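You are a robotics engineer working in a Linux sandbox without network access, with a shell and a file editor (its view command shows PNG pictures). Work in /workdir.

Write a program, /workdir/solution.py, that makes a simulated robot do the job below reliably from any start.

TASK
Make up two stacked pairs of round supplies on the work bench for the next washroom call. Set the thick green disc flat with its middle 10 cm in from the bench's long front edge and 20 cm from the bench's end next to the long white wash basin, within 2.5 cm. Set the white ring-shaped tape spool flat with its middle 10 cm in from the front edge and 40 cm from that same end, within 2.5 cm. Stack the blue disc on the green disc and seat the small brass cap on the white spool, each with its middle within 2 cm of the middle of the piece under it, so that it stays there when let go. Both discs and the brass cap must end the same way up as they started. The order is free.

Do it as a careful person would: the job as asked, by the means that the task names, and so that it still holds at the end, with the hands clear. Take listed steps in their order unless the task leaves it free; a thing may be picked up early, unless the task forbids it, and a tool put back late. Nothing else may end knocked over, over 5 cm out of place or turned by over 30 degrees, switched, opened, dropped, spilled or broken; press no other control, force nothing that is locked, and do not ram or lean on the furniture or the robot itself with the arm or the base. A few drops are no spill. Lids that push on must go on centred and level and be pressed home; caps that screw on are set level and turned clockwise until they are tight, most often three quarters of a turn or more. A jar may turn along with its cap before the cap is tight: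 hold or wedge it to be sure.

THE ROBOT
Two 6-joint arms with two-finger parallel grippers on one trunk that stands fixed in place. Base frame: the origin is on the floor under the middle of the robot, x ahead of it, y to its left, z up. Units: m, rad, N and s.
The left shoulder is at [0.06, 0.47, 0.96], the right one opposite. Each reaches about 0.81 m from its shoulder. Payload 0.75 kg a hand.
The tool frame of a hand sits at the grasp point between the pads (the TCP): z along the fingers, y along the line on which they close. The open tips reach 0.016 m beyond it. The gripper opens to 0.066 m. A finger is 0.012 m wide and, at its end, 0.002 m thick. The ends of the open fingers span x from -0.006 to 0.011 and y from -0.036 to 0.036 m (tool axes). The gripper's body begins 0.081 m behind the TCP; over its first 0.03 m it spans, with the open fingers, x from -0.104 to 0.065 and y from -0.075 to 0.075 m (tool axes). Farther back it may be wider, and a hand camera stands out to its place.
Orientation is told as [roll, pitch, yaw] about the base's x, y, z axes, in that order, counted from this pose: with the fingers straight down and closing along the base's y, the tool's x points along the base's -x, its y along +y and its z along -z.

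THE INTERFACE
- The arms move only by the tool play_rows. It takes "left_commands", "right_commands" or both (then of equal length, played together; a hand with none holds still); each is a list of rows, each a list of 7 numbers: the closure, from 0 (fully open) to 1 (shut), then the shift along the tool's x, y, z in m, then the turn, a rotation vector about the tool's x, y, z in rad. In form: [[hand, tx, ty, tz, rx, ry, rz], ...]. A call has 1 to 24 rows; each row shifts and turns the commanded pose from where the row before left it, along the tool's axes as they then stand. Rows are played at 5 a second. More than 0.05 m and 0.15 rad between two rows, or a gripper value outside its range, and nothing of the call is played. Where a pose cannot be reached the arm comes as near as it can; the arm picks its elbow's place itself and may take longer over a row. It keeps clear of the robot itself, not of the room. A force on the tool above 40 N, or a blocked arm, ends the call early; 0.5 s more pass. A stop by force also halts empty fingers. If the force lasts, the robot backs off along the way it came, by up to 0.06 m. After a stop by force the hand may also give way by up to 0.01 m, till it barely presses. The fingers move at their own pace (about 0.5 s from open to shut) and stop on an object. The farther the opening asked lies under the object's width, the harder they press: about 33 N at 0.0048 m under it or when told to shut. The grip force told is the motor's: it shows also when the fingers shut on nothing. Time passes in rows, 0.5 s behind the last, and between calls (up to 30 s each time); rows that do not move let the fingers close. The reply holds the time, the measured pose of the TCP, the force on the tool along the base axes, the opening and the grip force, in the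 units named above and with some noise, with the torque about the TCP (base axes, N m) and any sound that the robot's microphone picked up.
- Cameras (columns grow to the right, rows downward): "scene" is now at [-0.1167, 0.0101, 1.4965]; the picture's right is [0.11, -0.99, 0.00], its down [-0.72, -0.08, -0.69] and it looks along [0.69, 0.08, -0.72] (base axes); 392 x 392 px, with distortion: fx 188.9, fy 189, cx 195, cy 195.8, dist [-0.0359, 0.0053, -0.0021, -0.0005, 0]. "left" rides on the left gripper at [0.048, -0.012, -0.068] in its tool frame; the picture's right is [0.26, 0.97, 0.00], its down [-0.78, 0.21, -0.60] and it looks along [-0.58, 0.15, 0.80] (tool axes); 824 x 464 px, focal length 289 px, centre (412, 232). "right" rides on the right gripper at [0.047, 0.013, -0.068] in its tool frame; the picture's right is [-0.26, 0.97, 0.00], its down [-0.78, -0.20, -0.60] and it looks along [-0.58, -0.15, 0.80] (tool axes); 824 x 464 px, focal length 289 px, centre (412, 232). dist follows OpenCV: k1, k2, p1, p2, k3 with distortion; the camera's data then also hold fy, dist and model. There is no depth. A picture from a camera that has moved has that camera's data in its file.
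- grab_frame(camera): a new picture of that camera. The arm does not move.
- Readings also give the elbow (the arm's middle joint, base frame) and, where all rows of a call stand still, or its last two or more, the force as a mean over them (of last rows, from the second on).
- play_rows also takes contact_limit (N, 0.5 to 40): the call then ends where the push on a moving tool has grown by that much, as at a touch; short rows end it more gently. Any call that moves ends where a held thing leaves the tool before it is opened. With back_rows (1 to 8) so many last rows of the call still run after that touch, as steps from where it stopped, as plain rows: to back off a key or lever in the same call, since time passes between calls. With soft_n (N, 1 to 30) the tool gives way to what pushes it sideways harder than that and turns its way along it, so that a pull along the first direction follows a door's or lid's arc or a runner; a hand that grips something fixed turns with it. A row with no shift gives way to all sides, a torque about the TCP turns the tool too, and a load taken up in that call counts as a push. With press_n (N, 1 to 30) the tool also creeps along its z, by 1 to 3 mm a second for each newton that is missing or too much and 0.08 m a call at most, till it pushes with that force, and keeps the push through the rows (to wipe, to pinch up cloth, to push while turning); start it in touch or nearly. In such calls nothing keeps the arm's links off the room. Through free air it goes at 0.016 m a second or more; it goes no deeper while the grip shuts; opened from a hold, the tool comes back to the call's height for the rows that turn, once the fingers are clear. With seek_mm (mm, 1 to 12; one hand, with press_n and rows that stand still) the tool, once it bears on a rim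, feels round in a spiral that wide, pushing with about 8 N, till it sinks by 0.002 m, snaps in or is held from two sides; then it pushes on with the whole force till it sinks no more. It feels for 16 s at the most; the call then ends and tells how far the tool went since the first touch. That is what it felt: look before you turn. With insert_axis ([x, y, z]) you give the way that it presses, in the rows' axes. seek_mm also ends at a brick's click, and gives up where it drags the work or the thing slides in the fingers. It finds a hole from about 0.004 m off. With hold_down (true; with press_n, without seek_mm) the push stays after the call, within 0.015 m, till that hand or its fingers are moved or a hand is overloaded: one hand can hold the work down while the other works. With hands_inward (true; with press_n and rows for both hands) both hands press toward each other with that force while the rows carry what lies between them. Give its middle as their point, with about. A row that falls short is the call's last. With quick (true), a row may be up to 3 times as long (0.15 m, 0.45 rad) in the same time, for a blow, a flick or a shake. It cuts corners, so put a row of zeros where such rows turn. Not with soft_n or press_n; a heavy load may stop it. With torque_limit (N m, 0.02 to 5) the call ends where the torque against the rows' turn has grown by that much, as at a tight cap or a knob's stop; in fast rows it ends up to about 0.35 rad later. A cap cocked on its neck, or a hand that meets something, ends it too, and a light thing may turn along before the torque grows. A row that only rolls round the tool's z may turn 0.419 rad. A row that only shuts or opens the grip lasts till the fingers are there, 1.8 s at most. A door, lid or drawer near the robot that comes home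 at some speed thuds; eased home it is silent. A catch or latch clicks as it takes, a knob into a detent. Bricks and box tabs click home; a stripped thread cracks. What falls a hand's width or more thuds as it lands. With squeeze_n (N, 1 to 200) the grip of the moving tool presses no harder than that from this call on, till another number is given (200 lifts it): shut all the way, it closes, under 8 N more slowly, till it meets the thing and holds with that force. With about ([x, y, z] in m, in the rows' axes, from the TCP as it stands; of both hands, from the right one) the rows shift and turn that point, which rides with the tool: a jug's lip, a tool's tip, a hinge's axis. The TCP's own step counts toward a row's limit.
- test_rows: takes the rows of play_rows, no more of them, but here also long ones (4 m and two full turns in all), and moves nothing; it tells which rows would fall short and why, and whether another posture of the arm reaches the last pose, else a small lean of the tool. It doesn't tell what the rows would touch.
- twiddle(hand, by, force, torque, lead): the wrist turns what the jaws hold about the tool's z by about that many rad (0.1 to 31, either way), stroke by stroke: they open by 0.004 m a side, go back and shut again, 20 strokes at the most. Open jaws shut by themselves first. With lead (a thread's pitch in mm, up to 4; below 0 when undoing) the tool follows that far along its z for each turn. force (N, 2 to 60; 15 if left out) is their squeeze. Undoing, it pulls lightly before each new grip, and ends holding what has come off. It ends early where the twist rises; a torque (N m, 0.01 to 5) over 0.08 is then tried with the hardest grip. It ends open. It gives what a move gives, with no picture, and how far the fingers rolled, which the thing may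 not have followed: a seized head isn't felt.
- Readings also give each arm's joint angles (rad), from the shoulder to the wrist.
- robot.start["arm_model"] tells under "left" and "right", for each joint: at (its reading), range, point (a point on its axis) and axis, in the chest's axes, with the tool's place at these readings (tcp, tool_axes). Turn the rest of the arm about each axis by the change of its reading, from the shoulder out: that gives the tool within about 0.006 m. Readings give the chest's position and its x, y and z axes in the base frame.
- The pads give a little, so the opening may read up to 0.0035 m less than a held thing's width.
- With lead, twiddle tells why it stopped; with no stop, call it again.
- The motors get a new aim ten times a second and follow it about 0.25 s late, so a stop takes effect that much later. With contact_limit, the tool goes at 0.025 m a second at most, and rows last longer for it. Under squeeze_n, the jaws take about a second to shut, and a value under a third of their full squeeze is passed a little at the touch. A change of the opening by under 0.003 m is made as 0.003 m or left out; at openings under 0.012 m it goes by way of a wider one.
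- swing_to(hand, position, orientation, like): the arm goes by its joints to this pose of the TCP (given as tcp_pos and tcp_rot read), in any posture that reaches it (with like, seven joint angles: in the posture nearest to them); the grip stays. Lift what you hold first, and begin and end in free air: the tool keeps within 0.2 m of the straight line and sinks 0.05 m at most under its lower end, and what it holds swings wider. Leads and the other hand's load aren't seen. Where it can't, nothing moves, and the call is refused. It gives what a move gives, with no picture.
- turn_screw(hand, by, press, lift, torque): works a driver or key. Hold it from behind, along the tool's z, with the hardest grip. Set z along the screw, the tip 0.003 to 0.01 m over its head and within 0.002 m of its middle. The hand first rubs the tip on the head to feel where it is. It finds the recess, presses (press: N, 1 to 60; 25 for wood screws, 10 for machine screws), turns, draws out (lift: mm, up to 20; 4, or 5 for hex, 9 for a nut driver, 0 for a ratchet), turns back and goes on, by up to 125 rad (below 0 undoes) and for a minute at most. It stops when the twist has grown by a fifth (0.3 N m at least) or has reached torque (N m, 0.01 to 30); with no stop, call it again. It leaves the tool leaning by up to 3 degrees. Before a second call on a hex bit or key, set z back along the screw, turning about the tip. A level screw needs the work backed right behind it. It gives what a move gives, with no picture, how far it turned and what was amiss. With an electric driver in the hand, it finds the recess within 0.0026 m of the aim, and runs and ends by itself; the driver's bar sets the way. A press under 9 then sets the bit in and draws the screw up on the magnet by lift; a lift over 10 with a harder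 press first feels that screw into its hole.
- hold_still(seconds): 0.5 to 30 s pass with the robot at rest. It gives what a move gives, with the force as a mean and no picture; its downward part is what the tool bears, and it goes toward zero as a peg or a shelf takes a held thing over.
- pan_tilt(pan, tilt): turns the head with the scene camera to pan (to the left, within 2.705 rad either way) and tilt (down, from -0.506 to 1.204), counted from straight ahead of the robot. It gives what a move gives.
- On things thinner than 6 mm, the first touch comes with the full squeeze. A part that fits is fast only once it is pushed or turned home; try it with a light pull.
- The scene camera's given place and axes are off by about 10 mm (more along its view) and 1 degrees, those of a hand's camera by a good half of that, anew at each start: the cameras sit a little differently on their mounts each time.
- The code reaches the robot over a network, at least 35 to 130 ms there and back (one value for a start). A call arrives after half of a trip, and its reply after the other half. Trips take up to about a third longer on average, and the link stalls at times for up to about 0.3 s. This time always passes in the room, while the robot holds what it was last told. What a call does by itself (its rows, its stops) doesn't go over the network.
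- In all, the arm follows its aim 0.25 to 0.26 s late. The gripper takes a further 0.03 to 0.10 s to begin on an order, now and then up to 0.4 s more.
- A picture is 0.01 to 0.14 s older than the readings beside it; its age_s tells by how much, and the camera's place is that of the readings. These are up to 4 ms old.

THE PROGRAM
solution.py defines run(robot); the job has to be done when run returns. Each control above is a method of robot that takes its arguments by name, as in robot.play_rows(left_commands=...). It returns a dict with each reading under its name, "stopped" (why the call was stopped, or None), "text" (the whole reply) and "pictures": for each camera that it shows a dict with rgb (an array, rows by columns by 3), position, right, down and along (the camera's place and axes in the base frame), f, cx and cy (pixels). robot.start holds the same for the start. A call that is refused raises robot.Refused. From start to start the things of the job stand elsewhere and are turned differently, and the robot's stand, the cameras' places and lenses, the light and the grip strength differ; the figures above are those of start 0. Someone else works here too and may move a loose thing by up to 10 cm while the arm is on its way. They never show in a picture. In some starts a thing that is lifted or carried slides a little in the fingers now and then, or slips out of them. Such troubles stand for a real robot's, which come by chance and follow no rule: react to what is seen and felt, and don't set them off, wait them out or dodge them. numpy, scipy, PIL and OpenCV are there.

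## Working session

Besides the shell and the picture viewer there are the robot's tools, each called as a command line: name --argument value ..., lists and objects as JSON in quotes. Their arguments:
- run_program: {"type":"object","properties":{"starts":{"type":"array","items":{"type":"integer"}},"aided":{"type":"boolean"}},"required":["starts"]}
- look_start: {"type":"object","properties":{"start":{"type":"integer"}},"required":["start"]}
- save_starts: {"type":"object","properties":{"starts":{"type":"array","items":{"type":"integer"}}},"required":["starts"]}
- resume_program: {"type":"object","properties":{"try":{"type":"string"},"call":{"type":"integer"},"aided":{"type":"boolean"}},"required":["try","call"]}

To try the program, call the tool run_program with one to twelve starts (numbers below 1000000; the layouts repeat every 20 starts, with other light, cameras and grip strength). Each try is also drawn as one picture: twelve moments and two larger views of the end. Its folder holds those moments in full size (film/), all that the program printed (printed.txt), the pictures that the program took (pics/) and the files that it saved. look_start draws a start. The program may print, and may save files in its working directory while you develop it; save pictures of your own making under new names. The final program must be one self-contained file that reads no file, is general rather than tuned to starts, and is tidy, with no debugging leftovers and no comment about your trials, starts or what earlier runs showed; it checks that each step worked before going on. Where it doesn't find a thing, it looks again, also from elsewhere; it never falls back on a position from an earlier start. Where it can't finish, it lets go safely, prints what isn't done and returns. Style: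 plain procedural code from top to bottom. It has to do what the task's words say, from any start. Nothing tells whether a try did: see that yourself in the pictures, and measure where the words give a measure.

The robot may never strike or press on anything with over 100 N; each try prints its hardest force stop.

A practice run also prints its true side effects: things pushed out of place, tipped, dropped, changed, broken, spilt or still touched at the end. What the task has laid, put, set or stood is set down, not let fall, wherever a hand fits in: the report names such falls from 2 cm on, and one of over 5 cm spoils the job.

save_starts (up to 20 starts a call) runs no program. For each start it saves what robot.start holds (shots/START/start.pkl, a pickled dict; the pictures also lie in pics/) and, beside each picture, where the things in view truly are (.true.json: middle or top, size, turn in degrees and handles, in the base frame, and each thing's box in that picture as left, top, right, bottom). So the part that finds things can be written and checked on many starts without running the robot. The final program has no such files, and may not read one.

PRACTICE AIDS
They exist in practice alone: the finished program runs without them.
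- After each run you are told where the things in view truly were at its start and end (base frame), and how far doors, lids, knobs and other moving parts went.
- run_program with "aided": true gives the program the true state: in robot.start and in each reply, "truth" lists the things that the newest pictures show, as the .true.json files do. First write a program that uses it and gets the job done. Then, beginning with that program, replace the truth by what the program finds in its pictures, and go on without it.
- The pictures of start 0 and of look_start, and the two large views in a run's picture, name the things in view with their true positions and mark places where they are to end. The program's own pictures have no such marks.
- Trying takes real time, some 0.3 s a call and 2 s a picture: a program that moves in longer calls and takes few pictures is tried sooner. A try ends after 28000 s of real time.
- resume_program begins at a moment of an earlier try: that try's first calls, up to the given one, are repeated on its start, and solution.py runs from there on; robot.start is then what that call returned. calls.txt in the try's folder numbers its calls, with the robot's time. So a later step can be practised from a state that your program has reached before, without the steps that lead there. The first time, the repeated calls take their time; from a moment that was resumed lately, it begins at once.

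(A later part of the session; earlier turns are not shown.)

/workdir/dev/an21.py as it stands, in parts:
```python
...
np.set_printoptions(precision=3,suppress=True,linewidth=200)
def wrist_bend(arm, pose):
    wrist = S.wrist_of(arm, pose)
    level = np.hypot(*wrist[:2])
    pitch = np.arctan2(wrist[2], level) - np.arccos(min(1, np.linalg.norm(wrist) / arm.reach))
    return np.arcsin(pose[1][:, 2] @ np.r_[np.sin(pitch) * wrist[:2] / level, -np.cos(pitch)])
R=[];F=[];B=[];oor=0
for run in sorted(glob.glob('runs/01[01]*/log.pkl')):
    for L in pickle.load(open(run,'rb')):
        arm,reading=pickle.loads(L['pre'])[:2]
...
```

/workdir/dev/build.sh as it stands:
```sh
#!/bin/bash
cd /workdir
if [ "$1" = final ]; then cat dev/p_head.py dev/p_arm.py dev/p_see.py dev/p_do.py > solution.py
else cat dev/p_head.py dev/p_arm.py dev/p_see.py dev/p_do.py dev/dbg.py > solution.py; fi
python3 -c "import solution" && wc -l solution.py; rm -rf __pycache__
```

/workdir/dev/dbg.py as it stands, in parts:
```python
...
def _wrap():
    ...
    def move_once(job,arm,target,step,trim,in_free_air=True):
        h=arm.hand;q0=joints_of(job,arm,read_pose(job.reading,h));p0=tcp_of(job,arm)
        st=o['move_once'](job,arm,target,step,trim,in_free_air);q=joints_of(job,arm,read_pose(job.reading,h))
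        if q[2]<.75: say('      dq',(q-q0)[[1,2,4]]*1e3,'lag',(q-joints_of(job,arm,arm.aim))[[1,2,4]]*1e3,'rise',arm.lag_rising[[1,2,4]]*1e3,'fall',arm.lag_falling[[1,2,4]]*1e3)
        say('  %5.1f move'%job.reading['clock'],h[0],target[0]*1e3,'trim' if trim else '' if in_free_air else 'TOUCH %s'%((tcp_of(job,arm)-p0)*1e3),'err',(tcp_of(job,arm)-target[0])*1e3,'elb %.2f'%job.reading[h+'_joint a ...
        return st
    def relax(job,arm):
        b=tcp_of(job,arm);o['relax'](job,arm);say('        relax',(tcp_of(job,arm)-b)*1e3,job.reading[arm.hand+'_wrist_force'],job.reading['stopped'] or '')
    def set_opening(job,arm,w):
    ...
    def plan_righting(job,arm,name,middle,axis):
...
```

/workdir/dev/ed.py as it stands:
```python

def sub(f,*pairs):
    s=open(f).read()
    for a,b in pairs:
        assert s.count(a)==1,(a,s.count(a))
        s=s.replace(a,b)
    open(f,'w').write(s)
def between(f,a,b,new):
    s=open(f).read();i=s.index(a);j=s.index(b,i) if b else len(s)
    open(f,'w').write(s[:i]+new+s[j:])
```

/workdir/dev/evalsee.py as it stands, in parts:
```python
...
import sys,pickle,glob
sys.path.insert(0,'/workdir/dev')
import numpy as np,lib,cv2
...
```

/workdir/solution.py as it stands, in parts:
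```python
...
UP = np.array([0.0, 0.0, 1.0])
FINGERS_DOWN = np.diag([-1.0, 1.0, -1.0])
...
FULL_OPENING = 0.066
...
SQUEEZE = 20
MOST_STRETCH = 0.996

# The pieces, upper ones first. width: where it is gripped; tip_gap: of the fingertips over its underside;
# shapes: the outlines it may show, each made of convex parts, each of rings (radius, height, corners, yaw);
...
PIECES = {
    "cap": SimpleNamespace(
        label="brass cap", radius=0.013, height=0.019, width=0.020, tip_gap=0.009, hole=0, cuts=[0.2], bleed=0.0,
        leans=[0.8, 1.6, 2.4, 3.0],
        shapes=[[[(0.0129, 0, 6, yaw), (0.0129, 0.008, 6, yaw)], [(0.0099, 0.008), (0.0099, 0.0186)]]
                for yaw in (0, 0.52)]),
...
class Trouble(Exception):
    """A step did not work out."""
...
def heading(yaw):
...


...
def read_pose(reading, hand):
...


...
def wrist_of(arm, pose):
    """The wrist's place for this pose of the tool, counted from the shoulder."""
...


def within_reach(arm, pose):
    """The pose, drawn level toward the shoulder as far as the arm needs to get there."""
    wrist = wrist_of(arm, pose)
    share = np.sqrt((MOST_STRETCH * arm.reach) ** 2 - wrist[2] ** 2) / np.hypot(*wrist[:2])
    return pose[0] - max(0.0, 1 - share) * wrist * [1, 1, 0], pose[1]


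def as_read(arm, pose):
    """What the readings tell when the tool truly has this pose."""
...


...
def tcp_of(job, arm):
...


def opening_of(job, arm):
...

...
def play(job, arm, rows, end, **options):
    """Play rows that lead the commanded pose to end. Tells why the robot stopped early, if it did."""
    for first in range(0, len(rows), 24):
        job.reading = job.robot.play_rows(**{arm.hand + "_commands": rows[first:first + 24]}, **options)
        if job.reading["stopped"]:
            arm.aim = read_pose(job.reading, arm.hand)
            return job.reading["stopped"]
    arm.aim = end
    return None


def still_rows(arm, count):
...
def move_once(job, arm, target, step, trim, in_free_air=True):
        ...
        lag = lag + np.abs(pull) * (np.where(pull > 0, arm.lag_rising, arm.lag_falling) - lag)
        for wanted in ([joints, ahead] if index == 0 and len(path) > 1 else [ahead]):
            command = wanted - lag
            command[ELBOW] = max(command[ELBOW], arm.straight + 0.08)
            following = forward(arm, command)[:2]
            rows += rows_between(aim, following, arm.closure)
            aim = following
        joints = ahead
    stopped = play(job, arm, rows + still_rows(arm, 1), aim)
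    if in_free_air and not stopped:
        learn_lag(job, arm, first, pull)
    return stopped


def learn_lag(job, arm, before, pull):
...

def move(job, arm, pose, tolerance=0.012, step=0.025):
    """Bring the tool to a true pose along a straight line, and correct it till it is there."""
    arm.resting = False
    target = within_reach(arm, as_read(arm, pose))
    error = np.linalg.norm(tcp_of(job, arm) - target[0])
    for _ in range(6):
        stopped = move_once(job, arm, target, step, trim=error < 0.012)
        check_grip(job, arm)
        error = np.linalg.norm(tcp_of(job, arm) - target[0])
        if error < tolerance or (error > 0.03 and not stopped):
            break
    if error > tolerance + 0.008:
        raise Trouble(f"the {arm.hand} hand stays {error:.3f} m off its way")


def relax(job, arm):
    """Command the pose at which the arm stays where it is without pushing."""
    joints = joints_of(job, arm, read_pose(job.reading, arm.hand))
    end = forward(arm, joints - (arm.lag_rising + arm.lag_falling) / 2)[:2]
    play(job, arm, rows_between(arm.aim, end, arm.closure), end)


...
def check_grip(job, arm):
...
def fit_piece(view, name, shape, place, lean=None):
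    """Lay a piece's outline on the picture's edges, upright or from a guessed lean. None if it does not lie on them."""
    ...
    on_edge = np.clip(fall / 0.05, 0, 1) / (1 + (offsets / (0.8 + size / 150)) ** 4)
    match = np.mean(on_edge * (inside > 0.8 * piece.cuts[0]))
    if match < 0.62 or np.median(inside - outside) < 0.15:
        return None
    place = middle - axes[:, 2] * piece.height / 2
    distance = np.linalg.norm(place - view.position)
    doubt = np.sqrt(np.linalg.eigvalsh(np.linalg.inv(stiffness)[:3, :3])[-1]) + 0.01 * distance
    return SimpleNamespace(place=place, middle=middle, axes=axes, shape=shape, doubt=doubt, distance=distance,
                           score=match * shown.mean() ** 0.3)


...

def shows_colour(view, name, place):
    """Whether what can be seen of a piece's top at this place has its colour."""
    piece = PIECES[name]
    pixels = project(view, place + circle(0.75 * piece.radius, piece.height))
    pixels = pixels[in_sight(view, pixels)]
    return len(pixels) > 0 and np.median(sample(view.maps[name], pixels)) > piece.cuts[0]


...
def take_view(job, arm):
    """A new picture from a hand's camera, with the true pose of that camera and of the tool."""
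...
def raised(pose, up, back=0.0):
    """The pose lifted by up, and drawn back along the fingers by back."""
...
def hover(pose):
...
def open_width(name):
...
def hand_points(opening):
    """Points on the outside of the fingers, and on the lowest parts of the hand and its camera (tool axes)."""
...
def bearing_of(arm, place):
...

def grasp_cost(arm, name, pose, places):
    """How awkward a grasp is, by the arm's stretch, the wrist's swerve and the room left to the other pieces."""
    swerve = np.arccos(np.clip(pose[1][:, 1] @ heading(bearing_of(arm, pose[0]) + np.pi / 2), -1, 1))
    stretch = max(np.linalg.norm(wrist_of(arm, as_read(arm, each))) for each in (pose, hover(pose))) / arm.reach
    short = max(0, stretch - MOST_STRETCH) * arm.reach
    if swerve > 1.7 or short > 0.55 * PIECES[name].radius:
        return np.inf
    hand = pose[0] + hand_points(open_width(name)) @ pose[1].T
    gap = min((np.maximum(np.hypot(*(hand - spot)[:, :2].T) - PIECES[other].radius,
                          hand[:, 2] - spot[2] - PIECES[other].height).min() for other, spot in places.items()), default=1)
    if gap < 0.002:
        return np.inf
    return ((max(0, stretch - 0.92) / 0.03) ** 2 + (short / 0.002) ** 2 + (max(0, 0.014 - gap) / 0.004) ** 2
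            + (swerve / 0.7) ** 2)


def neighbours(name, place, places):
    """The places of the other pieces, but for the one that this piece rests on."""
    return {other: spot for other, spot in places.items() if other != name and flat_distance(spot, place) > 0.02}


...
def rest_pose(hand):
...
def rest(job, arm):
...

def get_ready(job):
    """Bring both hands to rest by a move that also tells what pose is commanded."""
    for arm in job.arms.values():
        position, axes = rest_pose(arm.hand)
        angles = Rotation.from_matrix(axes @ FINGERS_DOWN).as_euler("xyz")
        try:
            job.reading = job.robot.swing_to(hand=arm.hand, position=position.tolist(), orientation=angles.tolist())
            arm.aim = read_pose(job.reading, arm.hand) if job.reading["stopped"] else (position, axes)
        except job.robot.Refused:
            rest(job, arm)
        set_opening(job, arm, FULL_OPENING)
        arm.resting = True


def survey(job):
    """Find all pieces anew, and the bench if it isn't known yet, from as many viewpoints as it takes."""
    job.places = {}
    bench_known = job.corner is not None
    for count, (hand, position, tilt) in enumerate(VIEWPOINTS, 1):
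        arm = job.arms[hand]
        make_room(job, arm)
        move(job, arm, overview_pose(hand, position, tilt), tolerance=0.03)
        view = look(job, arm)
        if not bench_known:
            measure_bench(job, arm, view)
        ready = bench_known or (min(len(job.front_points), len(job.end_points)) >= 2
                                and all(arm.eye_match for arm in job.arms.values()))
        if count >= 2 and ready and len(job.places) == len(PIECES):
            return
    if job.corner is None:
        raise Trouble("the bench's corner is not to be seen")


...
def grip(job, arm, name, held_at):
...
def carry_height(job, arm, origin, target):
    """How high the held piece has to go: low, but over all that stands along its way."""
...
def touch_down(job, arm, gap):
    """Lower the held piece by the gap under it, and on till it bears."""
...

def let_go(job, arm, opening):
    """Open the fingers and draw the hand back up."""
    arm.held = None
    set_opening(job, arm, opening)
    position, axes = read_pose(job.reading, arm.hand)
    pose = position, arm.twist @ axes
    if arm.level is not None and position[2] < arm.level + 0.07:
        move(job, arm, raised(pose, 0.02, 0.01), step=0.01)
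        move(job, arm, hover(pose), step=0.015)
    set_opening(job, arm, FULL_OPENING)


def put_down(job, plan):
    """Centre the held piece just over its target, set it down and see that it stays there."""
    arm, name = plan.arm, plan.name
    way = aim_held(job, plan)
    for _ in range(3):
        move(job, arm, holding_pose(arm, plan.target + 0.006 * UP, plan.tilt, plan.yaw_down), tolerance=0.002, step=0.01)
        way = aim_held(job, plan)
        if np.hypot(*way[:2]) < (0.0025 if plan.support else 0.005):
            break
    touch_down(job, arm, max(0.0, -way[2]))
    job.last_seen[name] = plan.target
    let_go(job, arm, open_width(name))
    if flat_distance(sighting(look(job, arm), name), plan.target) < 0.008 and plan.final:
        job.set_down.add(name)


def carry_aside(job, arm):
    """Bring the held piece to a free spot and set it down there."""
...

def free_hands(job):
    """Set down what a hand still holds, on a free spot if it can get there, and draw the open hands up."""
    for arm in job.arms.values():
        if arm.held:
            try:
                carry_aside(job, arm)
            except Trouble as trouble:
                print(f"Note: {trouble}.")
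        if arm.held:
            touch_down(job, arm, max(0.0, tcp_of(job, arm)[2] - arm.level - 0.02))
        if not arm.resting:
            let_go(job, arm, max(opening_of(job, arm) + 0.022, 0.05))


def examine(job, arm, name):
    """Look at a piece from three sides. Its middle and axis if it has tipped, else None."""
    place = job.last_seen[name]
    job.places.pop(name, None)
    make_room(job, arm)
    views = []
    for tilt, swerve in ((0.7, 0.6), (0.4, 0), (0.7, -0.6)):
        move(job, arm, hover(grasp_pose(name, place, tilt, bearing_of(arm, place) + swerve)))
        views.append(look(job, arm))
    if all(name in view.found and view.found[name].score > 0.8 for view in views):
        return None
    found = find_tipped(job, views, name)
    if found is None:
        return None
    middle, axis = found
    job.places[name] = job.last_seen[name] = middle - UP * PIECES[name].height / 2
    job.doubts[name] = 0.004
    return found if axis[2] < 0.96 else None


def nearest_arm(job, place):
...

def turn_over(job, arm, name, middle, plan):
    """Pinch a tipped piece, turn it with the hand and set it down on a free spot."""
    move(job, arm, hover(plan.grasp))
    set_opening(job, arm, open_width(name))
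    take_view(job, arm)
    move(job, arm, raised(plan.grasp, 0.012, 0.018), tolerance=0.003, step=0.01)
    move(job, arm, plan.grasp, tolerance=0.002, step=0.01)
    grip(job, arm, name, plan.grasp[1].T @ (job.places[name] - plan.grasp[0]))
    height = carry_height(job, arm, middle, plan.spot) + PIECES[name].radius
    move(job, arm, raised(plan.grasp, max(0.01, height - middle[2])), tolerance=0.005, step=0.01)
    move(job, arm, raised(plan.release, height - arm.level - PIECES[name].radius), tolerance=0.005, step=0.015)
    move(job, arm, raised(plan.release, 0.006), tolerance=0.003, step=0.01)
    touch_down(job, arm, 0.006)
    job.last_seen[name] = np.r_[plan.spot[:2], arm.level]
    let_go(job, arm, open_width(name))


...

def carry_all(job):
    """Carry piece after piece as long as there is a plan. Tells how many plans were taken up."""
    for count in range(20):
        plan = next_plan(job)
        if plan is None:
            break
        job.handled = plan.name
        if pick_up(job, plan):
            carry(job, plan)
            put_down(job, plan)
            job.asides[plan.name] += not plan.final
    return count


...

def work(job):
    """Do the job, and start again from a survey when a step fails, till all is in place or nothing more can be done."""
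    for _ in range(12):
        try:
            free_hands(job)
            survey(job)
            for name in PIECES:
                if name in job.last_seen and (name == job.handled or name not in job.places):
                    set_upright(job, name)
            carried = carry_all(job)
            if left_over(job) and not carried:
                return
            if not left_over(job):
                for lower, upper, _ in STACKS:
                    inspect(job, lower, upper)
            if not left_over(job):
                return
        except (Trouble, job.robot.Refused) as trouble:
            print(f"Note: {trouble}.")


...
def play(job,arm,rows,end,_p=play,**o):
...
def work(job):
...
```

View /tmp/a.png

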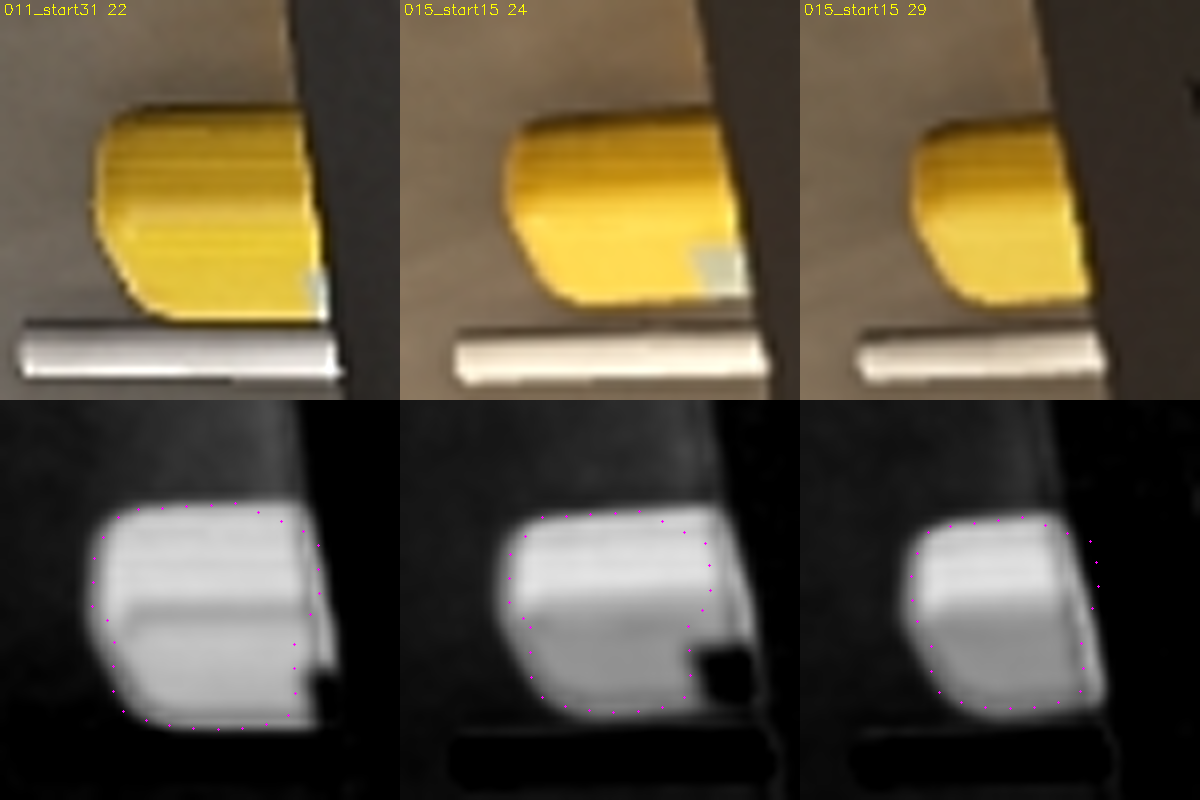

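```bash
cd /workdir; mkdir -p dev/bak2; cp dev/p_*.py dev/bak2/; cat > /tmp/e1.py <<'E'
import sys;sys.path.insert(0,'/workdir/dev')
from ed import *
H,A,V,D=('/workdir/dev/p_%s.py'%n for n in('head','arm','see','do'))
sub(H,("MOST_STRETCH = 0.996\n","MOST_STRETCH = 0.996\nPLAIN_POSTURE = [0.0, -0.4, 0.0, 1.8, 0.0, 1.35, 0.0]\n"))
sub(V,("score=match * shown.mean() ** 0.3)","score=match * shown.mean() ** (0.3 if size > 50 else 1))"))
sub(A,("def within_reach(arm, pose):",'''def wrist_bend(arm, pose):
    """How far the tool points under the line of the forearm. Near zero the wrist flips over."""
    wrist = wrist_of(arm, pose)
    pitch = np.arctan2(wrist[2], np.hypot(*wrist[:2])) - np.arccos(min(1, np.linalg.norm(wrist) / arm.reach))
    return np.arcsin(pose[1][:, 2] @ (np.sin(pitch) * heading(np.arctan2(wrist[1], wrist[0])) - np.cos(pitch) * UP))


def within_reach(arm, pose):'''),
('''        if job.reading["stopped"]:
            arm.aim = read_pose(job.reading, arm.hand)
            return job.reading["stopped"]
    arm.aim = end
    return None
''','''        if job.reading["stopped"] or "out of reach" in job.reading["text"]:
            arm.aim = read_pose(job.reading, arm.hand)
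            return False
    arm.aim = end
    return True
'''),
('"""Play rows that lead the commanded pose to end. Tells why the robot stopped early, if it did."""','"""Play rows that lead the commanded pose to end. Tells whether the robot got through them."""'),
('''    stopped = play(job, arm, rows + still_rows(arm, 1), aim)
    if in_free_air and not stopped:
        learn_lag(job, arm, first, pull)
    return stopped
''','''    through = play(job, arm, rows + still_rows(arm, 1), aim)
    if in_free_air and through:
        learn_lag(job, arm, first, pull)
    return through
'''))
between(A,"def move(job","def relax",'''def move(job, arm, pose, tolerance=0.012, step=0.025):
    """Bring the tool to a true pose along a straight line, and correct it till it is there or stays stuck."""
    arm.resting = False
    target = within_reach(arm, as_read(arm, pose))
    errors, lags = [np.linalg.norm(tcp_of(job, arm) - target[0])], []
    for _ in range(6):
        lags.append((arm.lag_rising, arm.lag_falling))
        through = move_once(job, arm, target, step, trim=errors[-1] < 0.012)
        check_grip(job, arm)
        errors.append(np.linalg.norm(tcp_of(job, arm) - target[0]))
        if errors[-1] < tolerance or (errors[-1] > 0.03 and through):
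            break
        if len(errors) > 3 and np.ptp(errors[-4:]) < 0.001:
            arm.lag_rising, arm.lag_falling = lags[-3]
            relax(job, arm)
            break
    if errors[-1] > tolerance + 0.008:
        raise Trouble(f"the {arm.hand} hand stays {errors[-1]:.3f} m off its way")


''')
between(D,"def grasp_cost","def neighbours",'''def grasp_cost(arm, name, pose, places):
    """How awkward a grasp is, by the arm's stretch, the wrist's bend and swerve and the room left to the other pieces."""
    swerve = np.arccos(np.clip(pose[1][:, 1] @ heading(bearing_of(arm, pose[0]) + np.pi / 2), -1, 1))
    poses = as_read(arm, pose), as_read(arm, hover(pose))
    stretch = max(np.linalg.norm(wrist_of(arm, each)) for each in poses) / arm.reach
    bend = min(wrist_bend(arm, each) for each in poses)
    short = max(0, stretch - MOST_STRETCH) * arm.reach
    if swerve > 1.7 or bend < 0.12 or short > 0.55 * PIECES[name].radius:
        return np.inf
    hand = pose[0] + hand_points(open_width(name)) @ pose[1].T
    gap = min((np.maximum(np.hypot(*(hand - spot)[:, :2].T) - PIECES[other].radius,
                          hand[:, 2] - spot[2] - PIECES[other].height).min() for other, spot in places.items()), default=1)
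    if gap < 0.002:
        return np.inf
    return ((max(0, stretch - 0.92) / 0.03) ** 2 + (short / 0.002) ** 2 + (max(0, 0.014 - gap) / 0.004) ** 2
            + (swerve / 0.7) ** 2 + (max(0, 0.3 - bend) / 0.1) ** 2)


''')
between(D,"def get_ready","def survey",'''def unwind(job, arm):
    """Lift an empty hand clear and swing it to rest, which untwists its wrist and tells what pose is commanded."""
    pose = read_pose(job.reading, arm.hand)
    if pose[0][2] < 1.0:
        move_once(job, arm, raised(pose, 1.0 - pose[0][2], 0.03), 0.015, trim=False, in_free_air=False)
    position, axes = rest_pose(arm.hand)
    angles = Rotation.from_matrix(axes @ FINGERS_DOWN).as_euler("xyz")
    try:
        job.reading = job.robot.swing_to(hand=arm.hand, position=position.tolist(), orientation=angles.tolist(),
                                         like=PLAIN_POSTURE)
        arm.aim = read_pose(job.reading, arm.hand) if job.reading["stopped"] else (position, axes)
    except job.robot.Refused:
        rest(job, arm)
    set_opening(job, arm, FULL_OPENING)
    arm.resting = True


''')
between(D,"def let_go","def put_down",'''def let_go(job, arm):
    """Open the fingers and draw the hand back up."""
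    name, arm.held = arm.held, None
    set_opening(job, arm, open_width(name))
    position, axes = read_pose(job.reading, arm.hand)
    pose = position, arm.twist @ axes
    move(job, arm, raised(pose, 0.02, 0.01), step=0.01)
    move(job, arm, hover(pose), step=0.015)
    set_opening(job, arm, FULL_OPENING)


''')
s=open(D).read().replace("let_go(job, arm, open_width(name))","let_go(job, arm)");open(D,'w').write(s)
between(D,"def free_hands","def examine",'''def free_hands(job):
    """Set down what a hand still holds, on a free spot if it can get there, and bring the open hands to rest."""
    for arm in job.arms.values():
        if arm.held:
            try:
                carry_aside(job, arm)
            except Trouble as trouble:
                print(f"Note: {trouble}.")
        if arm.held:
            touch_down(job, arm, max(0.0, tcp_of(job, arm)[2] - arm.level - 0.02))
            job.last_seen[arm.held], arm.held = np.r_[tcp_of(job, arm)[:2], arm.level], None
        if not arm.resting:
            set_opening(job, arm, max(opening_of(job, arm) + 0.022, 0.042))
            unwind(job, arm)


''')
between(D,"def turn_over","def carry_all",'''def turn_over(job, arm, name, middle, axis, plan):
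    """Pinch a tipped piece, turn it with the hand and set it down on a free spot."""
    piece = PIECES[name]
    move(job, arm, hover(plan.grasp))
    set_opening(job, arm, open_width(name))
    grasp = plan.grasp
    for up, back in ((0.012, 0.018), (0, 0)):
        grasp = plan.grasp[0] + follow_tipped(take_view(job, arm), name, middle, axis) - middle, plan.grasp[1]
        move(job, arm, raised(grasp, up, back), tolerance=0.0025, step=0.01)
    grip(job, arm, name, grasp[1].T @ (job.places[name] - plan.grasp[0]))
    height = carry_height(job, arm, middle, plan.spot) + piece.radius
    move(job, arm, raised(grasp, max(0.01, height - middle[2])), tolerance=0.005, step=0.01)
    move(job, arm, raised(plan.release, height - arm.level - piece.radius), tolerance=0.005, step=0.015)
    move(job, arm, raised(plan.release, 0.008), tolerance=0.003, step=0.01)
    touch_down(job, arm, 0.008)
    job.last_seen[name] = np.r_[plan.spot[:2], arm.level]
    let_go(job, arm)


def set_upright(job, name):
    """See whether a piece has tipped, and turn it back if so, in as many goes as it takes."""
    job.handled = name
    for _ in range(6):
        arm = nearest_arm(job, job.last_seen[name])
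        tipped = examine(job, arm, name)
        if tipped is None:
            return
        print(f"Note: the {PIECES[name].label} has tipped.")
        plan = plan_righting(job, arm, name, *tipped)
        if plan:
            turn_over(job, arm, name, *tipped, plan)
        elif arm is nearest_arm(job, job.last_seen[name]):
            break
    raise Trouble(f"the {PIECES[name].label} is not upright")


''')
sub(D,("    grasp = plan.grasp\n",""),('''        get_ready(job)
        work(job)
        free_hands(job)
        for arm in job.arms.values():
            rest(job, arm)
''','''        work(job)
        free_hands(job)
'''))
sub(V,("def shows_colour",'''def follow_tipped(view, name, middle, axis):
    """Where this view shows the middle of a tipped piece whose lean is known."""
    piece = PIECES[name]
    lean = np.arccos(axis[2]) * heading(np.arctan2(axis[1], axis[0]) + np.pi / 2)
    fits = [fit_piece(view, name, shape, middle - UP * piece.height / 2, lean) for shape in piece.shapes]
    fits = [fit for fit in fits if fit and np.linalg.norm(fit.middle - middle) < 0.015]
    if not fits:
        raise Trouble(f"the {piece.label} is not where it was")
    return max(fits, key=lambda fit: fit.score).middle


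def shows_colour'''))
sub('/workdir/dev/dbg.py',("(st or '')[:70]","'' if st else 'STOP '+(job.reading['stopped'] or 'short')[:70]"),
("'elb %.2f'%job.reading[h+'_joint angles'][3]","'elb %.2f j4 %.1f j5 %.2f'%tuple(job.reading[h+'_joint angles'][3:6])"))
E
python3 /tmp/e1.py; dev/build.sh; grep -n "get_ready\|let_go" solution.py
```

```text
1332 solution.py
1100:def let_go(job, arm):
1122:    let_go(job, arm)
1196:    let_go(job, arm)
```

run_program --starts '[13,15,17,0,1,2,3,4,5,6,7,8]' --aided true

```text
start 13: the program ran to its end; ended at 325 s after 184 calls; force stops 0; side effects: none; picture: runs/017_start13/film.png
truly, at the start (base frame, m): rim block middle [0.6, -0.166, 0.871], turned -58.0 degrees; thread tape spool middle [0.569, 0.253, 0.867], turned -80.0 degrees; cistern tablet middle [0.549, 0.029, 0.869], turned 106.0 degrees; brass stop end middle [0.552, 0.14, 0.869], turned 177.0 degrees
truly, at the end (base frame, m): rim block middle [0.604, -0.058, 0.871], turned -48.0 degrees; thread tape spool middle [0.6, 0.146, 0.867], turned -88.0 degrees; cistern tablet middle [0.604, -0.057, 0.891], turned 85.0 degrees; brass stop end middle [0.6, 0.145, 0.884], turned 179.0 degrees
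truly, parts that move: kitchen scale tare button slides from 0 (shut) to 2 (open) mm: -0 at the start, -0 to -0 on the way, -0 at the end; floor cleaner trigger turns from 0 (shut) to 20 (open) degrees: -0 at the start, -0 to -0 on the way, -0 at the end; glass cleaner trigger turns from 0 (shut) to 20 (open) degrees: -0 at the start, -0 to -0 on the way, -0 at the end
Both stacks are in place.

start 15: the program ran to its end; ended at 229 s after 125 calls; force stops 0; side effects: none; picture: runs/017_start15/film.png
truly, at the start (base frame, m): rim block middle [0.558, -0.205, 0.871], turned 71.0 degrees; thread tape spool middle [0.551, 0.333, 0.867], turned -134.0 degrees; cistern tablet middle [0.57, 0.02, 0.869], turned 166.0 degrees; brass stop end middle [0.545, 0.166, 0.869], turned 8.0 degrees
truly, at the end (base frame, m): rim block middle [0.601, -0.107, 0.871], turned 77.0 degrees; thread tape spool middle [0.607, 0.089, 0.867], turned -148.0 degrees; cistern tablet middle [0.601, -0.108, 0.891], turned 157.0 degrees; brass stop end middle [0.604, 0.09, 0.884], turned 5.0 degrees
truly, parts that move: floor cleaner trigger turns from 0 (shut) to 20 (open) degrees: -0 at the start, -0 to -0 on the way, -0 at the end; kitchen scale tare button slides from 0 (shut) to 2 (open) mm: -0 at the start, -0 to -0 on the way, -0 at the end; glass cleaner trigger turns from 0 (shut) to 20 (open) degrees: -0 at the start, -0 to -0 on the way, -0 at the end; scrubber on-off key slides from 0 (shut) to 4 (open) mm: -0 at the start, -0 to -0 on the way, -0 at the end
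Both stacks are in place.

start 17: the program ran to its end; ended at 303 s after 157 calls; force stops 3, the hardest at 40 N; side effects: none; picture: runs/017_start17/film.png
truly, at the start (base frame, m): rim block middle [0.642, -0.261, 0.871], turned -16.0 degrees; thread tape spool middle [0.552, 0.288, 0.867], turned 4.0 degrees; cistern tablet middle [0.656, -0.046, 0.869], turned 90.0 degrees; brass stop end middle [0.546, 0.135, 0.869], turned -114.0 degrees
truly, at the end (base frame, m): rim block middle [0.602, -0.113, 0.871], turned -2.0 degrees; thread tape spool middle [0.598, 0.088, 0.867], turned -13.0 degrees; cistern tablet middle [0.604, -0.111, 0.891], turned 95.0 degrees; brass stop end middle [0.6, 0.087, 0.884], turned -116.0 degrees
truly, parts that move: floor cleaner trigger turns from 0 (shut) to 20 (open) degrees: -0 at the start, -0 to -0 on the way, -0 at the end; kitchen scale tare button slides from 0 (shut) to 2 (open) mm: -0 at the start, -0 to -0 on the way, -0 at the end; glass cleaner trigger turns from 0 (shut) to 20 (open) degrees: -0 at the start, -0 to -0 on the way, -0 at the end
Both stacks are in place.

start 0: the program ran to its end; ended at 280 s after 148 calls; force stops 0; side effects: none; picture: runs/017_start0/film.png
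truly, at the start (base frame, m): rim block middle [0.563, -0.231, 0.871], turned 148.0 degrees; thread tape spool middle [0.592, 0.421, 0.867], turned -105.0 degrees; cistern tablet middle [0.615, 0.074, 0.869], turned 67.0 degrees; brass stop end middle [0.582, 0.268, 0.869], turned 98.0 degrees
truly, at the end (base frame, m): rim block middle [0.6, -0.062, 0.871], turned 160.0 degrees; thread tape spool middle [0.604, 0.138, 0.867], turned -133.0 degrees; cistern tablet middle [0.6, -0.057, 0.891], turned 83.0 degrees; brass stop end middle [0.606, 0.141, 0.884], turned 85.0 degrees
truly, parts that move: kitchen scale tare button slides from 0 (shut) to 2 (open) mm: -0 at the start, -0 to -0 on the way, -0 at the end; floor cleaner trigger turns from 0 (shut) to 20 (open) degrees: -0 at the start, -0 to -0 on the way, -0 at the end; glass cleaner trigger turns from 0 (shut) to 20 (open) degrees: -0 at the start, -0 to -0 on the way, -0 at the end; scrubber on-off key slides from 0 (shut) to 4 (open) mm: -0 at the start, -0 to -0 on the way, -0 at the end; scrubber brush turns from 0 (shut) to 360 (open) degrees: 0 at the start, 0 to 0 on the way, 0 at the end
Both stacks are in place.

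start 1: the program ran to its end; ended at 293 s after 152 calls; force stops 0; side effects: none; picture: runs/017_start1/film.png
truly, at the start (base frame, m): rim block middle [0.635, -0.219, 0.871], turned 86.0 degrees; thread tape spool middle [0.578, 0.376, 0.867], turned -173.0 degrees; cistern tablet middle [0.603, -0.042, 0.869], turned -118.0 degrees; brass stop end middle [0.603, 0.239, 0.869], turned 93.0 degrees
truly, at the end (base frame, m): rim block middle [0.602, -0.114, 0.871], turned 97.0 degrees; thread tape spool middle [0.606, 0.083, 0.867], turned 167.0 degrees; cistern tablet middle [0.603, -0.112, 0.891], turned -125.0 degrees; brass stop end middle [0.608, 0.081, 0.884], turned 80.0 degrees
truly, parts that move: floor cleaner trigger turns from 0 (shut) to 20 (open) degrees: -0 at the start, -0 to -0 on the way, -0 at the end; kitchen scale tare button slides from 0 (shut) to 2 (open) mm: -0 at the start, -0 to -0 on the way, -0 at the end; glass cleaner trigger turns from 0 (shut) to 20 (open) degrees: -0 at the start, -0 to -0 on the way, -0 at the end; scrubber on-off key slides from 0 (shut) to 4 (open) mm: -0 at the start, -0 to -0 on the way, -0 at the end; scrubber brush turns from 0 (shut) to 360 (open) degrees: 0 at the start, 0 to 0 on the way, 0 at the end
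Note: the blue disc is not where it was.
Both stacks are in place.

start 2: the program ran to its end; ended at 229 s after 129 calls; force stops 0; side effects: none; picture: runs/017_start2/film.png
truly, at the start (base frame, m): rim block middle [0.653, -0.339, 0.871], turned -1.0 degrees; thread tape spool middle [0.581, 0.205, 0.867], turned 88.0 degrees; cistern tablet middle [0.53, -0.207, 0.869], turned 130.0 degrees; brass stop end middle [0.552, 0.092, 0.869], turned 133.0 degrees
truly, at the end (base frame, m): rim block middle [0.602, -0.154, 0.871], turned 18.0 degrees; thread tape spool middle [0.605, 0.037, 0.867], turned 75.0 degrees; cistern tablet middle [0.609, -0.15, 0.891], turned 131.0 degrees; brass stop end middle [0.604, 0.038, 0.884], turned 131.0 degrees
truly, parts that move: floor cleaner trigger turns from 0 (shut) to 20 (open) degrees: -0 at the start, -0 to -0 on the way, -0 at the end; kitchen scale tare button slides from 0 (shut) to 2 (open) mm: -0 at the start, -0 to -0 on the way, -0 at the end; glass cleaner trigger turns from 0 (shut) to 20 (open) degrees: -0 at the start, -0 to -0 on the way, -0 at the end
Both stacks are in place.

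start 3: the program ran to its end; ended at 261 s after 149 calls; force stops 0; side effects: none; picture: runs/017_start3/film.png
truly, at the start (base frame, m): rim block middle [0.645, -0.182, 0.871], turned 100.0 degrees; thread tape spool middle [0.553, 0.407, 0.867], turned 73.0 degrees; cistern tablet middle [0.6, 0.073, 0.869], turned 162.0 degrees; brass stop end middle [0.549, 0.272, 0.869], turned -47.0 degrees
truly, at the end (base frame, m): rim block middle [0.598, -0.063, 0.871], turned 112.0 degrees; thread tape spool middle [0.598, 0.138, 0.867], turned 48.0 degrees; cistern tablet middle [0.6, -0.062, 0.891], turned 147.0 degrees; brass stop end middle [0.599, 0.138, 0.884], turned -57.0 degrees
truly, parts that move: kitchen scale tare button slides from 0 (shut) to 2 (open) mm: -0 at the start, -0 to -0 on the way, -0 at the end; floor cleaner trigger turns from 0 (shut) to 20 (open) degrees: -0 at the start, -0 to -0 on the way, -0 at the end; glass cleaner trigger turns from 0 (shut) to 20 (open) degrees: -0 at the start, -0 to -0 on the way, -0 at the end; scrubber brush turns from 0 (shut) to 360 (open) degrees: 0 at the start, 0 to 0 on the way, 0 at the end
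Both stacks are in place.

start 4: the program ran to its end; ended at 303 s after 154 calls; force stops 0; side effects: none; picture: runs/017_start4/film.png
truly, at the start (base frame, m): rim block middle [0.53, -0.173, 0.871], turned -141.0 degrees; thread tape spool middle [0.563, 0.418, 0.867], turned 44.0 degrees; cistern tablet middle [0.617, 0.024, 0.869], turned -22.0 degrees; brass stop end middle [0.583, 0.311, 0.869], turned 19.0 degrees; hygiene swab middle [0.76, -0.143, 0.865], turned 180.0 degrees
truly, at the end (base frame, m): rim block middle [0.601, -0.059, 0.871], turned -137.0 degrees; thread tape spool middle [0.598, 0.147, 0.867], turned 21.0 degrees; cistern tablet middle [0.603, -0.059, 0.891], turned -34.0 degrees; brass stop end middle [0.6, 0.144, 0.884], turned -7.0 degrees
truly, parts that move: kitchen scale tare button slides from 0 (shut) to 2 (open) mm: -0 at the start, -0 to -0 on the way, -0 at the end; floor cleaner trigger turns from 0 (shut) to 20 (open) degrees: -0 at the start, -0 to -0 on the way, -0 at the end; glass cleaner trigger turns from 0 (shut) to 20 (open) degrees: -0 at the start, -0 to -0 on the way, -0 at the end; scrubber on-off key slides from 0 (shut) to 4 (open) mm: -0 at the start, -0 to -0 on the way, -0 at the end; scrubber brush turns from 0 (shut) to 360 (open) degrees: 0 at the start, 0 to 0 on the way, 0 at the end
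Both stacks are in place.

start 5: the program ran to its end; ended at 299 s after 174 calls; force stops 0; side effects: none; picture: runs/017_start5/film.png
truly, at the start (base frame, m): rim block middle [0.687, -0.15, 0.871], turned 150.0 degrees; work bench top [0.877, 0.5, 0.86], turned -90.0 degrees; thread tape spool middle [0.584, 0.247, 0.867], turned 134.0 degrees; cistern tablet middle [0.53, 0.001, 0.869], turned 7.0 degrees; brass stop end middle [0.565, 0.164, 0.869], turned 52.0 degrees
truly, at the end (base frame, m): rim block middle [0.603, -0.117, 0.871], turned -179.0 degrees; thread tape spool middle [0.608, 0.091, 0.867], turned 123.0 degrees; cistern tablet middle [0.605, -0.117, 0.891], turned -3.0 degrees; brass stop end middle [0.608, 0.09, 0.884], turned 48.0 degrees
truly, parts that move: floor cleaner trigger turns from 0 (shut) to 20 (open) degrees: -0 at the start, -0 to -0 on the way, -0 at the end; kitchen scale tare button slides from 0 (shut) to 2 (open) mm: -0 at the start, -0 to -0 on the way, -0 at the end; glass cleaner trigger turns from 0 (shut) to 20 (open) degrees: -0 at the start, -0 to -0 on the way, -0 at the end; sprayer relief button slides from 0 (shut) to 4 (open) mm: -0 at the start, -0 to -0 on the way, -0 at the end
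Note: the green disc is not where it was.
Both stacks are in place.

start 6: the program ran to its end; ended at 260 s after 147 calls; force stops 0; side effects: none; picture: runs/017_start6/film.png
truly, at the start (base frame, m): rim block middle [0.651, -0.147, 0.871], turned 32.0 degrees; thread tape spool middle [0.572, 0.341, 0.867], turned 94.0 degrees; cistern tablet middle [0.535, 0.161, 0.869], turned -39.0 degrees; brass stop end middle [0.55, 0.276, 0.869], turned -30.0 degrees
truly, at the end (base frame, m): rim block middle [0.601, -0.059, 0.871], turned 41.0 degrees; thread tape spool middle [0.602, 0.144, 0.867], turned 80.0 degrees; cistern tablet middle [0.601, -0.057, 0.891], turned -54.0 degrees; brass stop end middle [0.608, 0.142, 0.884], turned -39.0 degrees
truly, parts that move: kitchen scale tare button slides from 0 (shut) to 2 (open) mm: -0 at the start, -0 to -0 on the way, -0 at the end; floor cleaner trigger turns from 0 (shut) to 20 (open) degrees: -0 at the start, -0 to -0 on the way, -0 at the end; glass cleaner trigger turns from 0 (shut) to 20 (open) degrees: -0 at the start, -0 to -0 on the way, -0 at the end; scrubber on-off key slides from 0 (shut) to 4 (open) mm: -0 at the start, -0 to -0 on the way, -0 at the end
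Both stacks are in place.

start 7: the program ran to its end; ended at 245 s after 127 calls; force stops 0; side effects: none; picture: runs/017_start7/film.png
truly, at the start (base frame, m): rim block middle [0.58, -0.254, 0.871], turned -157.0 degrees; work bench top [0.877, 0.5, 0.86], turned -90.0 degrees; thread tape spool middle [0.615, 0.332, 0.867], turned 7.0 degrees; cistern tablet middle [0.528, 0.009, 0.869], turned 130.0 degrees; brass stop end middle [0.587, 0.157, 0.869], turned -101.0 degrees
truly, at the end (base frame, m): rim block middle [0.601, -0.107, 0.871], turned -146.0 degrees; thread tape spool middle [0.606, 0.088, 0.867], turned -28.0 degrees; cistern tablet middle [0.603, -0.106, 0.891], turned 118.0 degrees; brass stop end middle [0.606, 0.086, 0.884], turned -106.0 degrees
truly, parts that move: floor cleaner trigger turns from 0 (shut) to 20 (open) degrees: -0 at the start, -0 to -0 on the way, -0 at the end; kitchen scale tare button slides from 0 (shut) to 2 (open) mm: -0 at the start, -0 to -0 on the way, -0 at the end; glass cleaner trigger turns from 0 (shut) to 20 (open) degrees: -0 at the start, -0 to -0 on the way, -0 at the end; scrubber brush turns from 0 (shut) to 360 (open) degrees: 0 at the start, 0 to 0 on the way, 0 at the end; scrubber on-off key slides from 0 (shut) to 4 (open) mm: -0 at the start, -0 to -0 on the way, -0 at the end
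Both stacks are in place.

start 8: the program ran to its end; ended at 280 s after 162 calls; force stops 1, the hardest at 40 N; side effects: none; picture: runs/017_start8/film.png
truly, at the start (base frame, m): rim block middle [0.646, -0.194, 0.871], turned 2.0 degrees; thread tape spool middle [0.583, 0.262, 0.867], turned 116.0 degrees; cistern tablet middle [0.66, -0.005, 0.869], turned 18.0 degrees; brass stop end middle [0.568, 0.144, 0.869], turned 99.0 degrees
truly, at the end (base frame, m): rim block middle [0.601, -0.11, 0.871], turned 12.0 degrees; thread tape spool middle [0.609, 0.088, 0.867], turned 102.0 degrees; cistern tablet middle [0.602, -0.107, 0.891], turned -17.0 degrees; brass stop end middle [0.609, 0.088, 0.884], turned 96.0 degrees
truly, parts that move: floor cleaner trigger turns from 0 (shut) to 20 (open) degrees: -0 at the start, -0 to -0 on the way, -0 at the end; kitchen scale tare button slides from 0 (shut) to 2 (open) mm: -0 at the start, -0 to -0 on the way, -0 at the end; glass cleaner trigger turns from 0 (shut) to 20 (open) degrees: -0 at the start, -0 to -0 on the way, -0 at the end
Both stacks are in place.
```

```bash
cd /workdir; grep -c "slipped" runs/01[01279]*/printed.txt; grep -n -A8 "def carry_height" dev/bak1/p_do.py; grep -n "STOP" runs/017*/trace.txt | cut -c1-250; grep -h "PLAN\|PRINT" runs/017_start17/trace.txt runs/017_start13/trace.txt
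```

```text
runs/010_start0/printed.txt:0
runs/010_start1/printed.txt:2
runs/010_start10/printed.txt:0
runs/010_start2/printed.txt:0
runs/010_start3/printed.txt:2
runs/010_start4/printed.txt:0
runs/010_start5/printed.txt:0
runs/010_start6/printed.txt:0
runs/010_start7/printed.txt:0
runs/010_start9/printed.txt:1
runs/011_start12/printed.txt:0
runs/011_start13/printed.txt:1
runs/011_start14/printed.txt:1
runs/011_start15/printed.txt:1
runs/011_start16/printed.txt:2
runs/011_start17/printed.txt:0
runs/011_start18/printed.txt:0
runs/011_start19/printed.txt:0
runs/011_start21/printed.txt:1
runs/011_start23/printed.txt:0
runs/011_start28/printed.txt:0
runs/011_start31/printed.txt:0
runs/012_start40/printed.txt:1
runs/012_start42/printed.txt:0
runs/012_start44/printed.txt:0
runs/012_start46/printed.txt:0
runs/017_start0/printed.txt:0
runs/017_start1/printed.txt:0
runs/017_start13/printed.txt:0
runs/017_start15/printed.txt:0
runs/017_start17/printed.txt:0
runs/017_start2/printed.txt:0
runs/017_start3/printed.txt:0
runs/017_start4/printed.txt:0
runs/017_start5/printed.txt:0
runs/017_start6/printed.txt:0
runs/017_start7/printed.txt:0
runs/017_start8/printed.txt:0
267:def carry_height(job, arm, origin, target):
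268-    """How high the held piece has to go: low, but over all that stands along its way."""
269-    way = np.linspace(origin, target, 30)
270-    near = {other for point in way for other in crowding(job, arm.held, point, 0.03)}
271-    tops = [job.places[other][2] + PIECES[other].height + 0.014 for other in near]
272-    return max([arm.level + 0.02] + tops)
273-
274-
275-def carry(job, plan):
runs/017_start17/trace.txt:33:   57.5 move r [646.  -44.6 901.2]  err [ -0.5  -0.6 -10.7] elb 0.68 j4 -0.0 j5 0.68 F [-14.6, -11.9, -1.5] op 0.0418 STOP stopped in row 4 (right hand): the force on the tool passed its limit  
runs/017_start17/trace.txt:37:   60.2 move r [544.7 -32.4 902. ]  err [ 99.4 -10.3  13.7] elb 0.68 j4 -0.1 j5 0.69 F [-29.9, -21.4, -2.5] op 0.0418 STOP stopped in row 3 (right hand): the force on the tool passed its limit  
runs/017_start17/trace.txt:39:   61.4 move r [544.7 -32.4 902. ]  err [95.9 -9.7 21.9] elb 0.72 j4 -0.1 j5 0.67 F [-27.2, -20.7, -3.5] op 0.0418 STOP stopped in row 3 (right hand): the force on the tool passed its limit  
runs/017_start8/trace.txt:42:   61.0 move r [656.8 -13.7 896.9] trim err [-0.2  0.6  1.6] elb 0.63 j4 0.0 j5 0.50 F [-11.0, -9.0, -1.8] op 0.0414 STOP stopped in row 2 (right hand): the force on the tool passed its limit  
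PLAN ('blue', 'right', array([654.6, -46.3, 867.4]), array([550. , -27.7, 866.2]), None, 'tilt 45 yaw 35 42 cost 6.8')
PLAN ('green', 'right', array([ 639.5, -262. ,  867.8]), array([ 599.9, -107.8,  866.2]), None, 'tilt 30 yaw 20 34 cost 0.7')
PLAN ('spool', 'left', array([552. , 288.1, 863.3]), array([600.2,  92.2, 866.2]), None, 'tilt 30 yaw -20 -35 cost 0.9')
PLAN ('blue', 'right', array([559.8, -31.3, 865.6]), array([ 602.1, -107.5,  883.7]), 'green', 'tilt 30 yaw 41 34 cost 1.1')
PLAN ('cap', 'left', array([551.6, 140.8, 863.6]), array([602.2,  92.1, 881. ]), 'spool', 'tilt 30 yaw -34 -35 cost 1.0')
PLAN None
PRINT Both stacks are in place.
PLAN ('green', 'right', array([ 599.4, -157.9,  867.3]), array([600.7, -51. , 864.1]), None, 'tilt 35 yaw 30 38 cost 2.1')
PLAN ('blue', 'right', array([547.9,  37.8, 862.6]), array([601.7, -49.8, 885.2]), 'green', 'tilt 40 yaw 46 38 cost 3.7')
PLAN ('cap', 'left', array([548.6, 149.9, 862.3]), array([550.9,  69.1, 864.1]), None, 'tilt 25 yaw -33 -39 cost 0.2')
PLAN ('blue', 'right', array([618.1,   9.2, 865.4]), array([ 630.6, -131. ,  864.1]), None, 'tilt 45 yaw 56 31 cost 15.5')
PLAN ('spool', 'left', array([571.9, 253.6, 864.4]), array([601. , 149. , 864.1]), None, 'tilt 25 yaw -23 -31 cost 0.2')
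PLAN ('blue', 'right', array([ 632.7, -129.8,  864.7]), array([601.1, -46.9, 886.2]), 'green', 'tilt 40 yaw 31 38 cost 2.8')
PLAN ('cap', 'left', array([548.5,  77.4, 863.2]), array([600.9, 147.2, 879.2]), 'spool', 'tilt 25 yaw -39 -31 cost 0.2')
PLAN None
PRINT Both stacks are in place.
```

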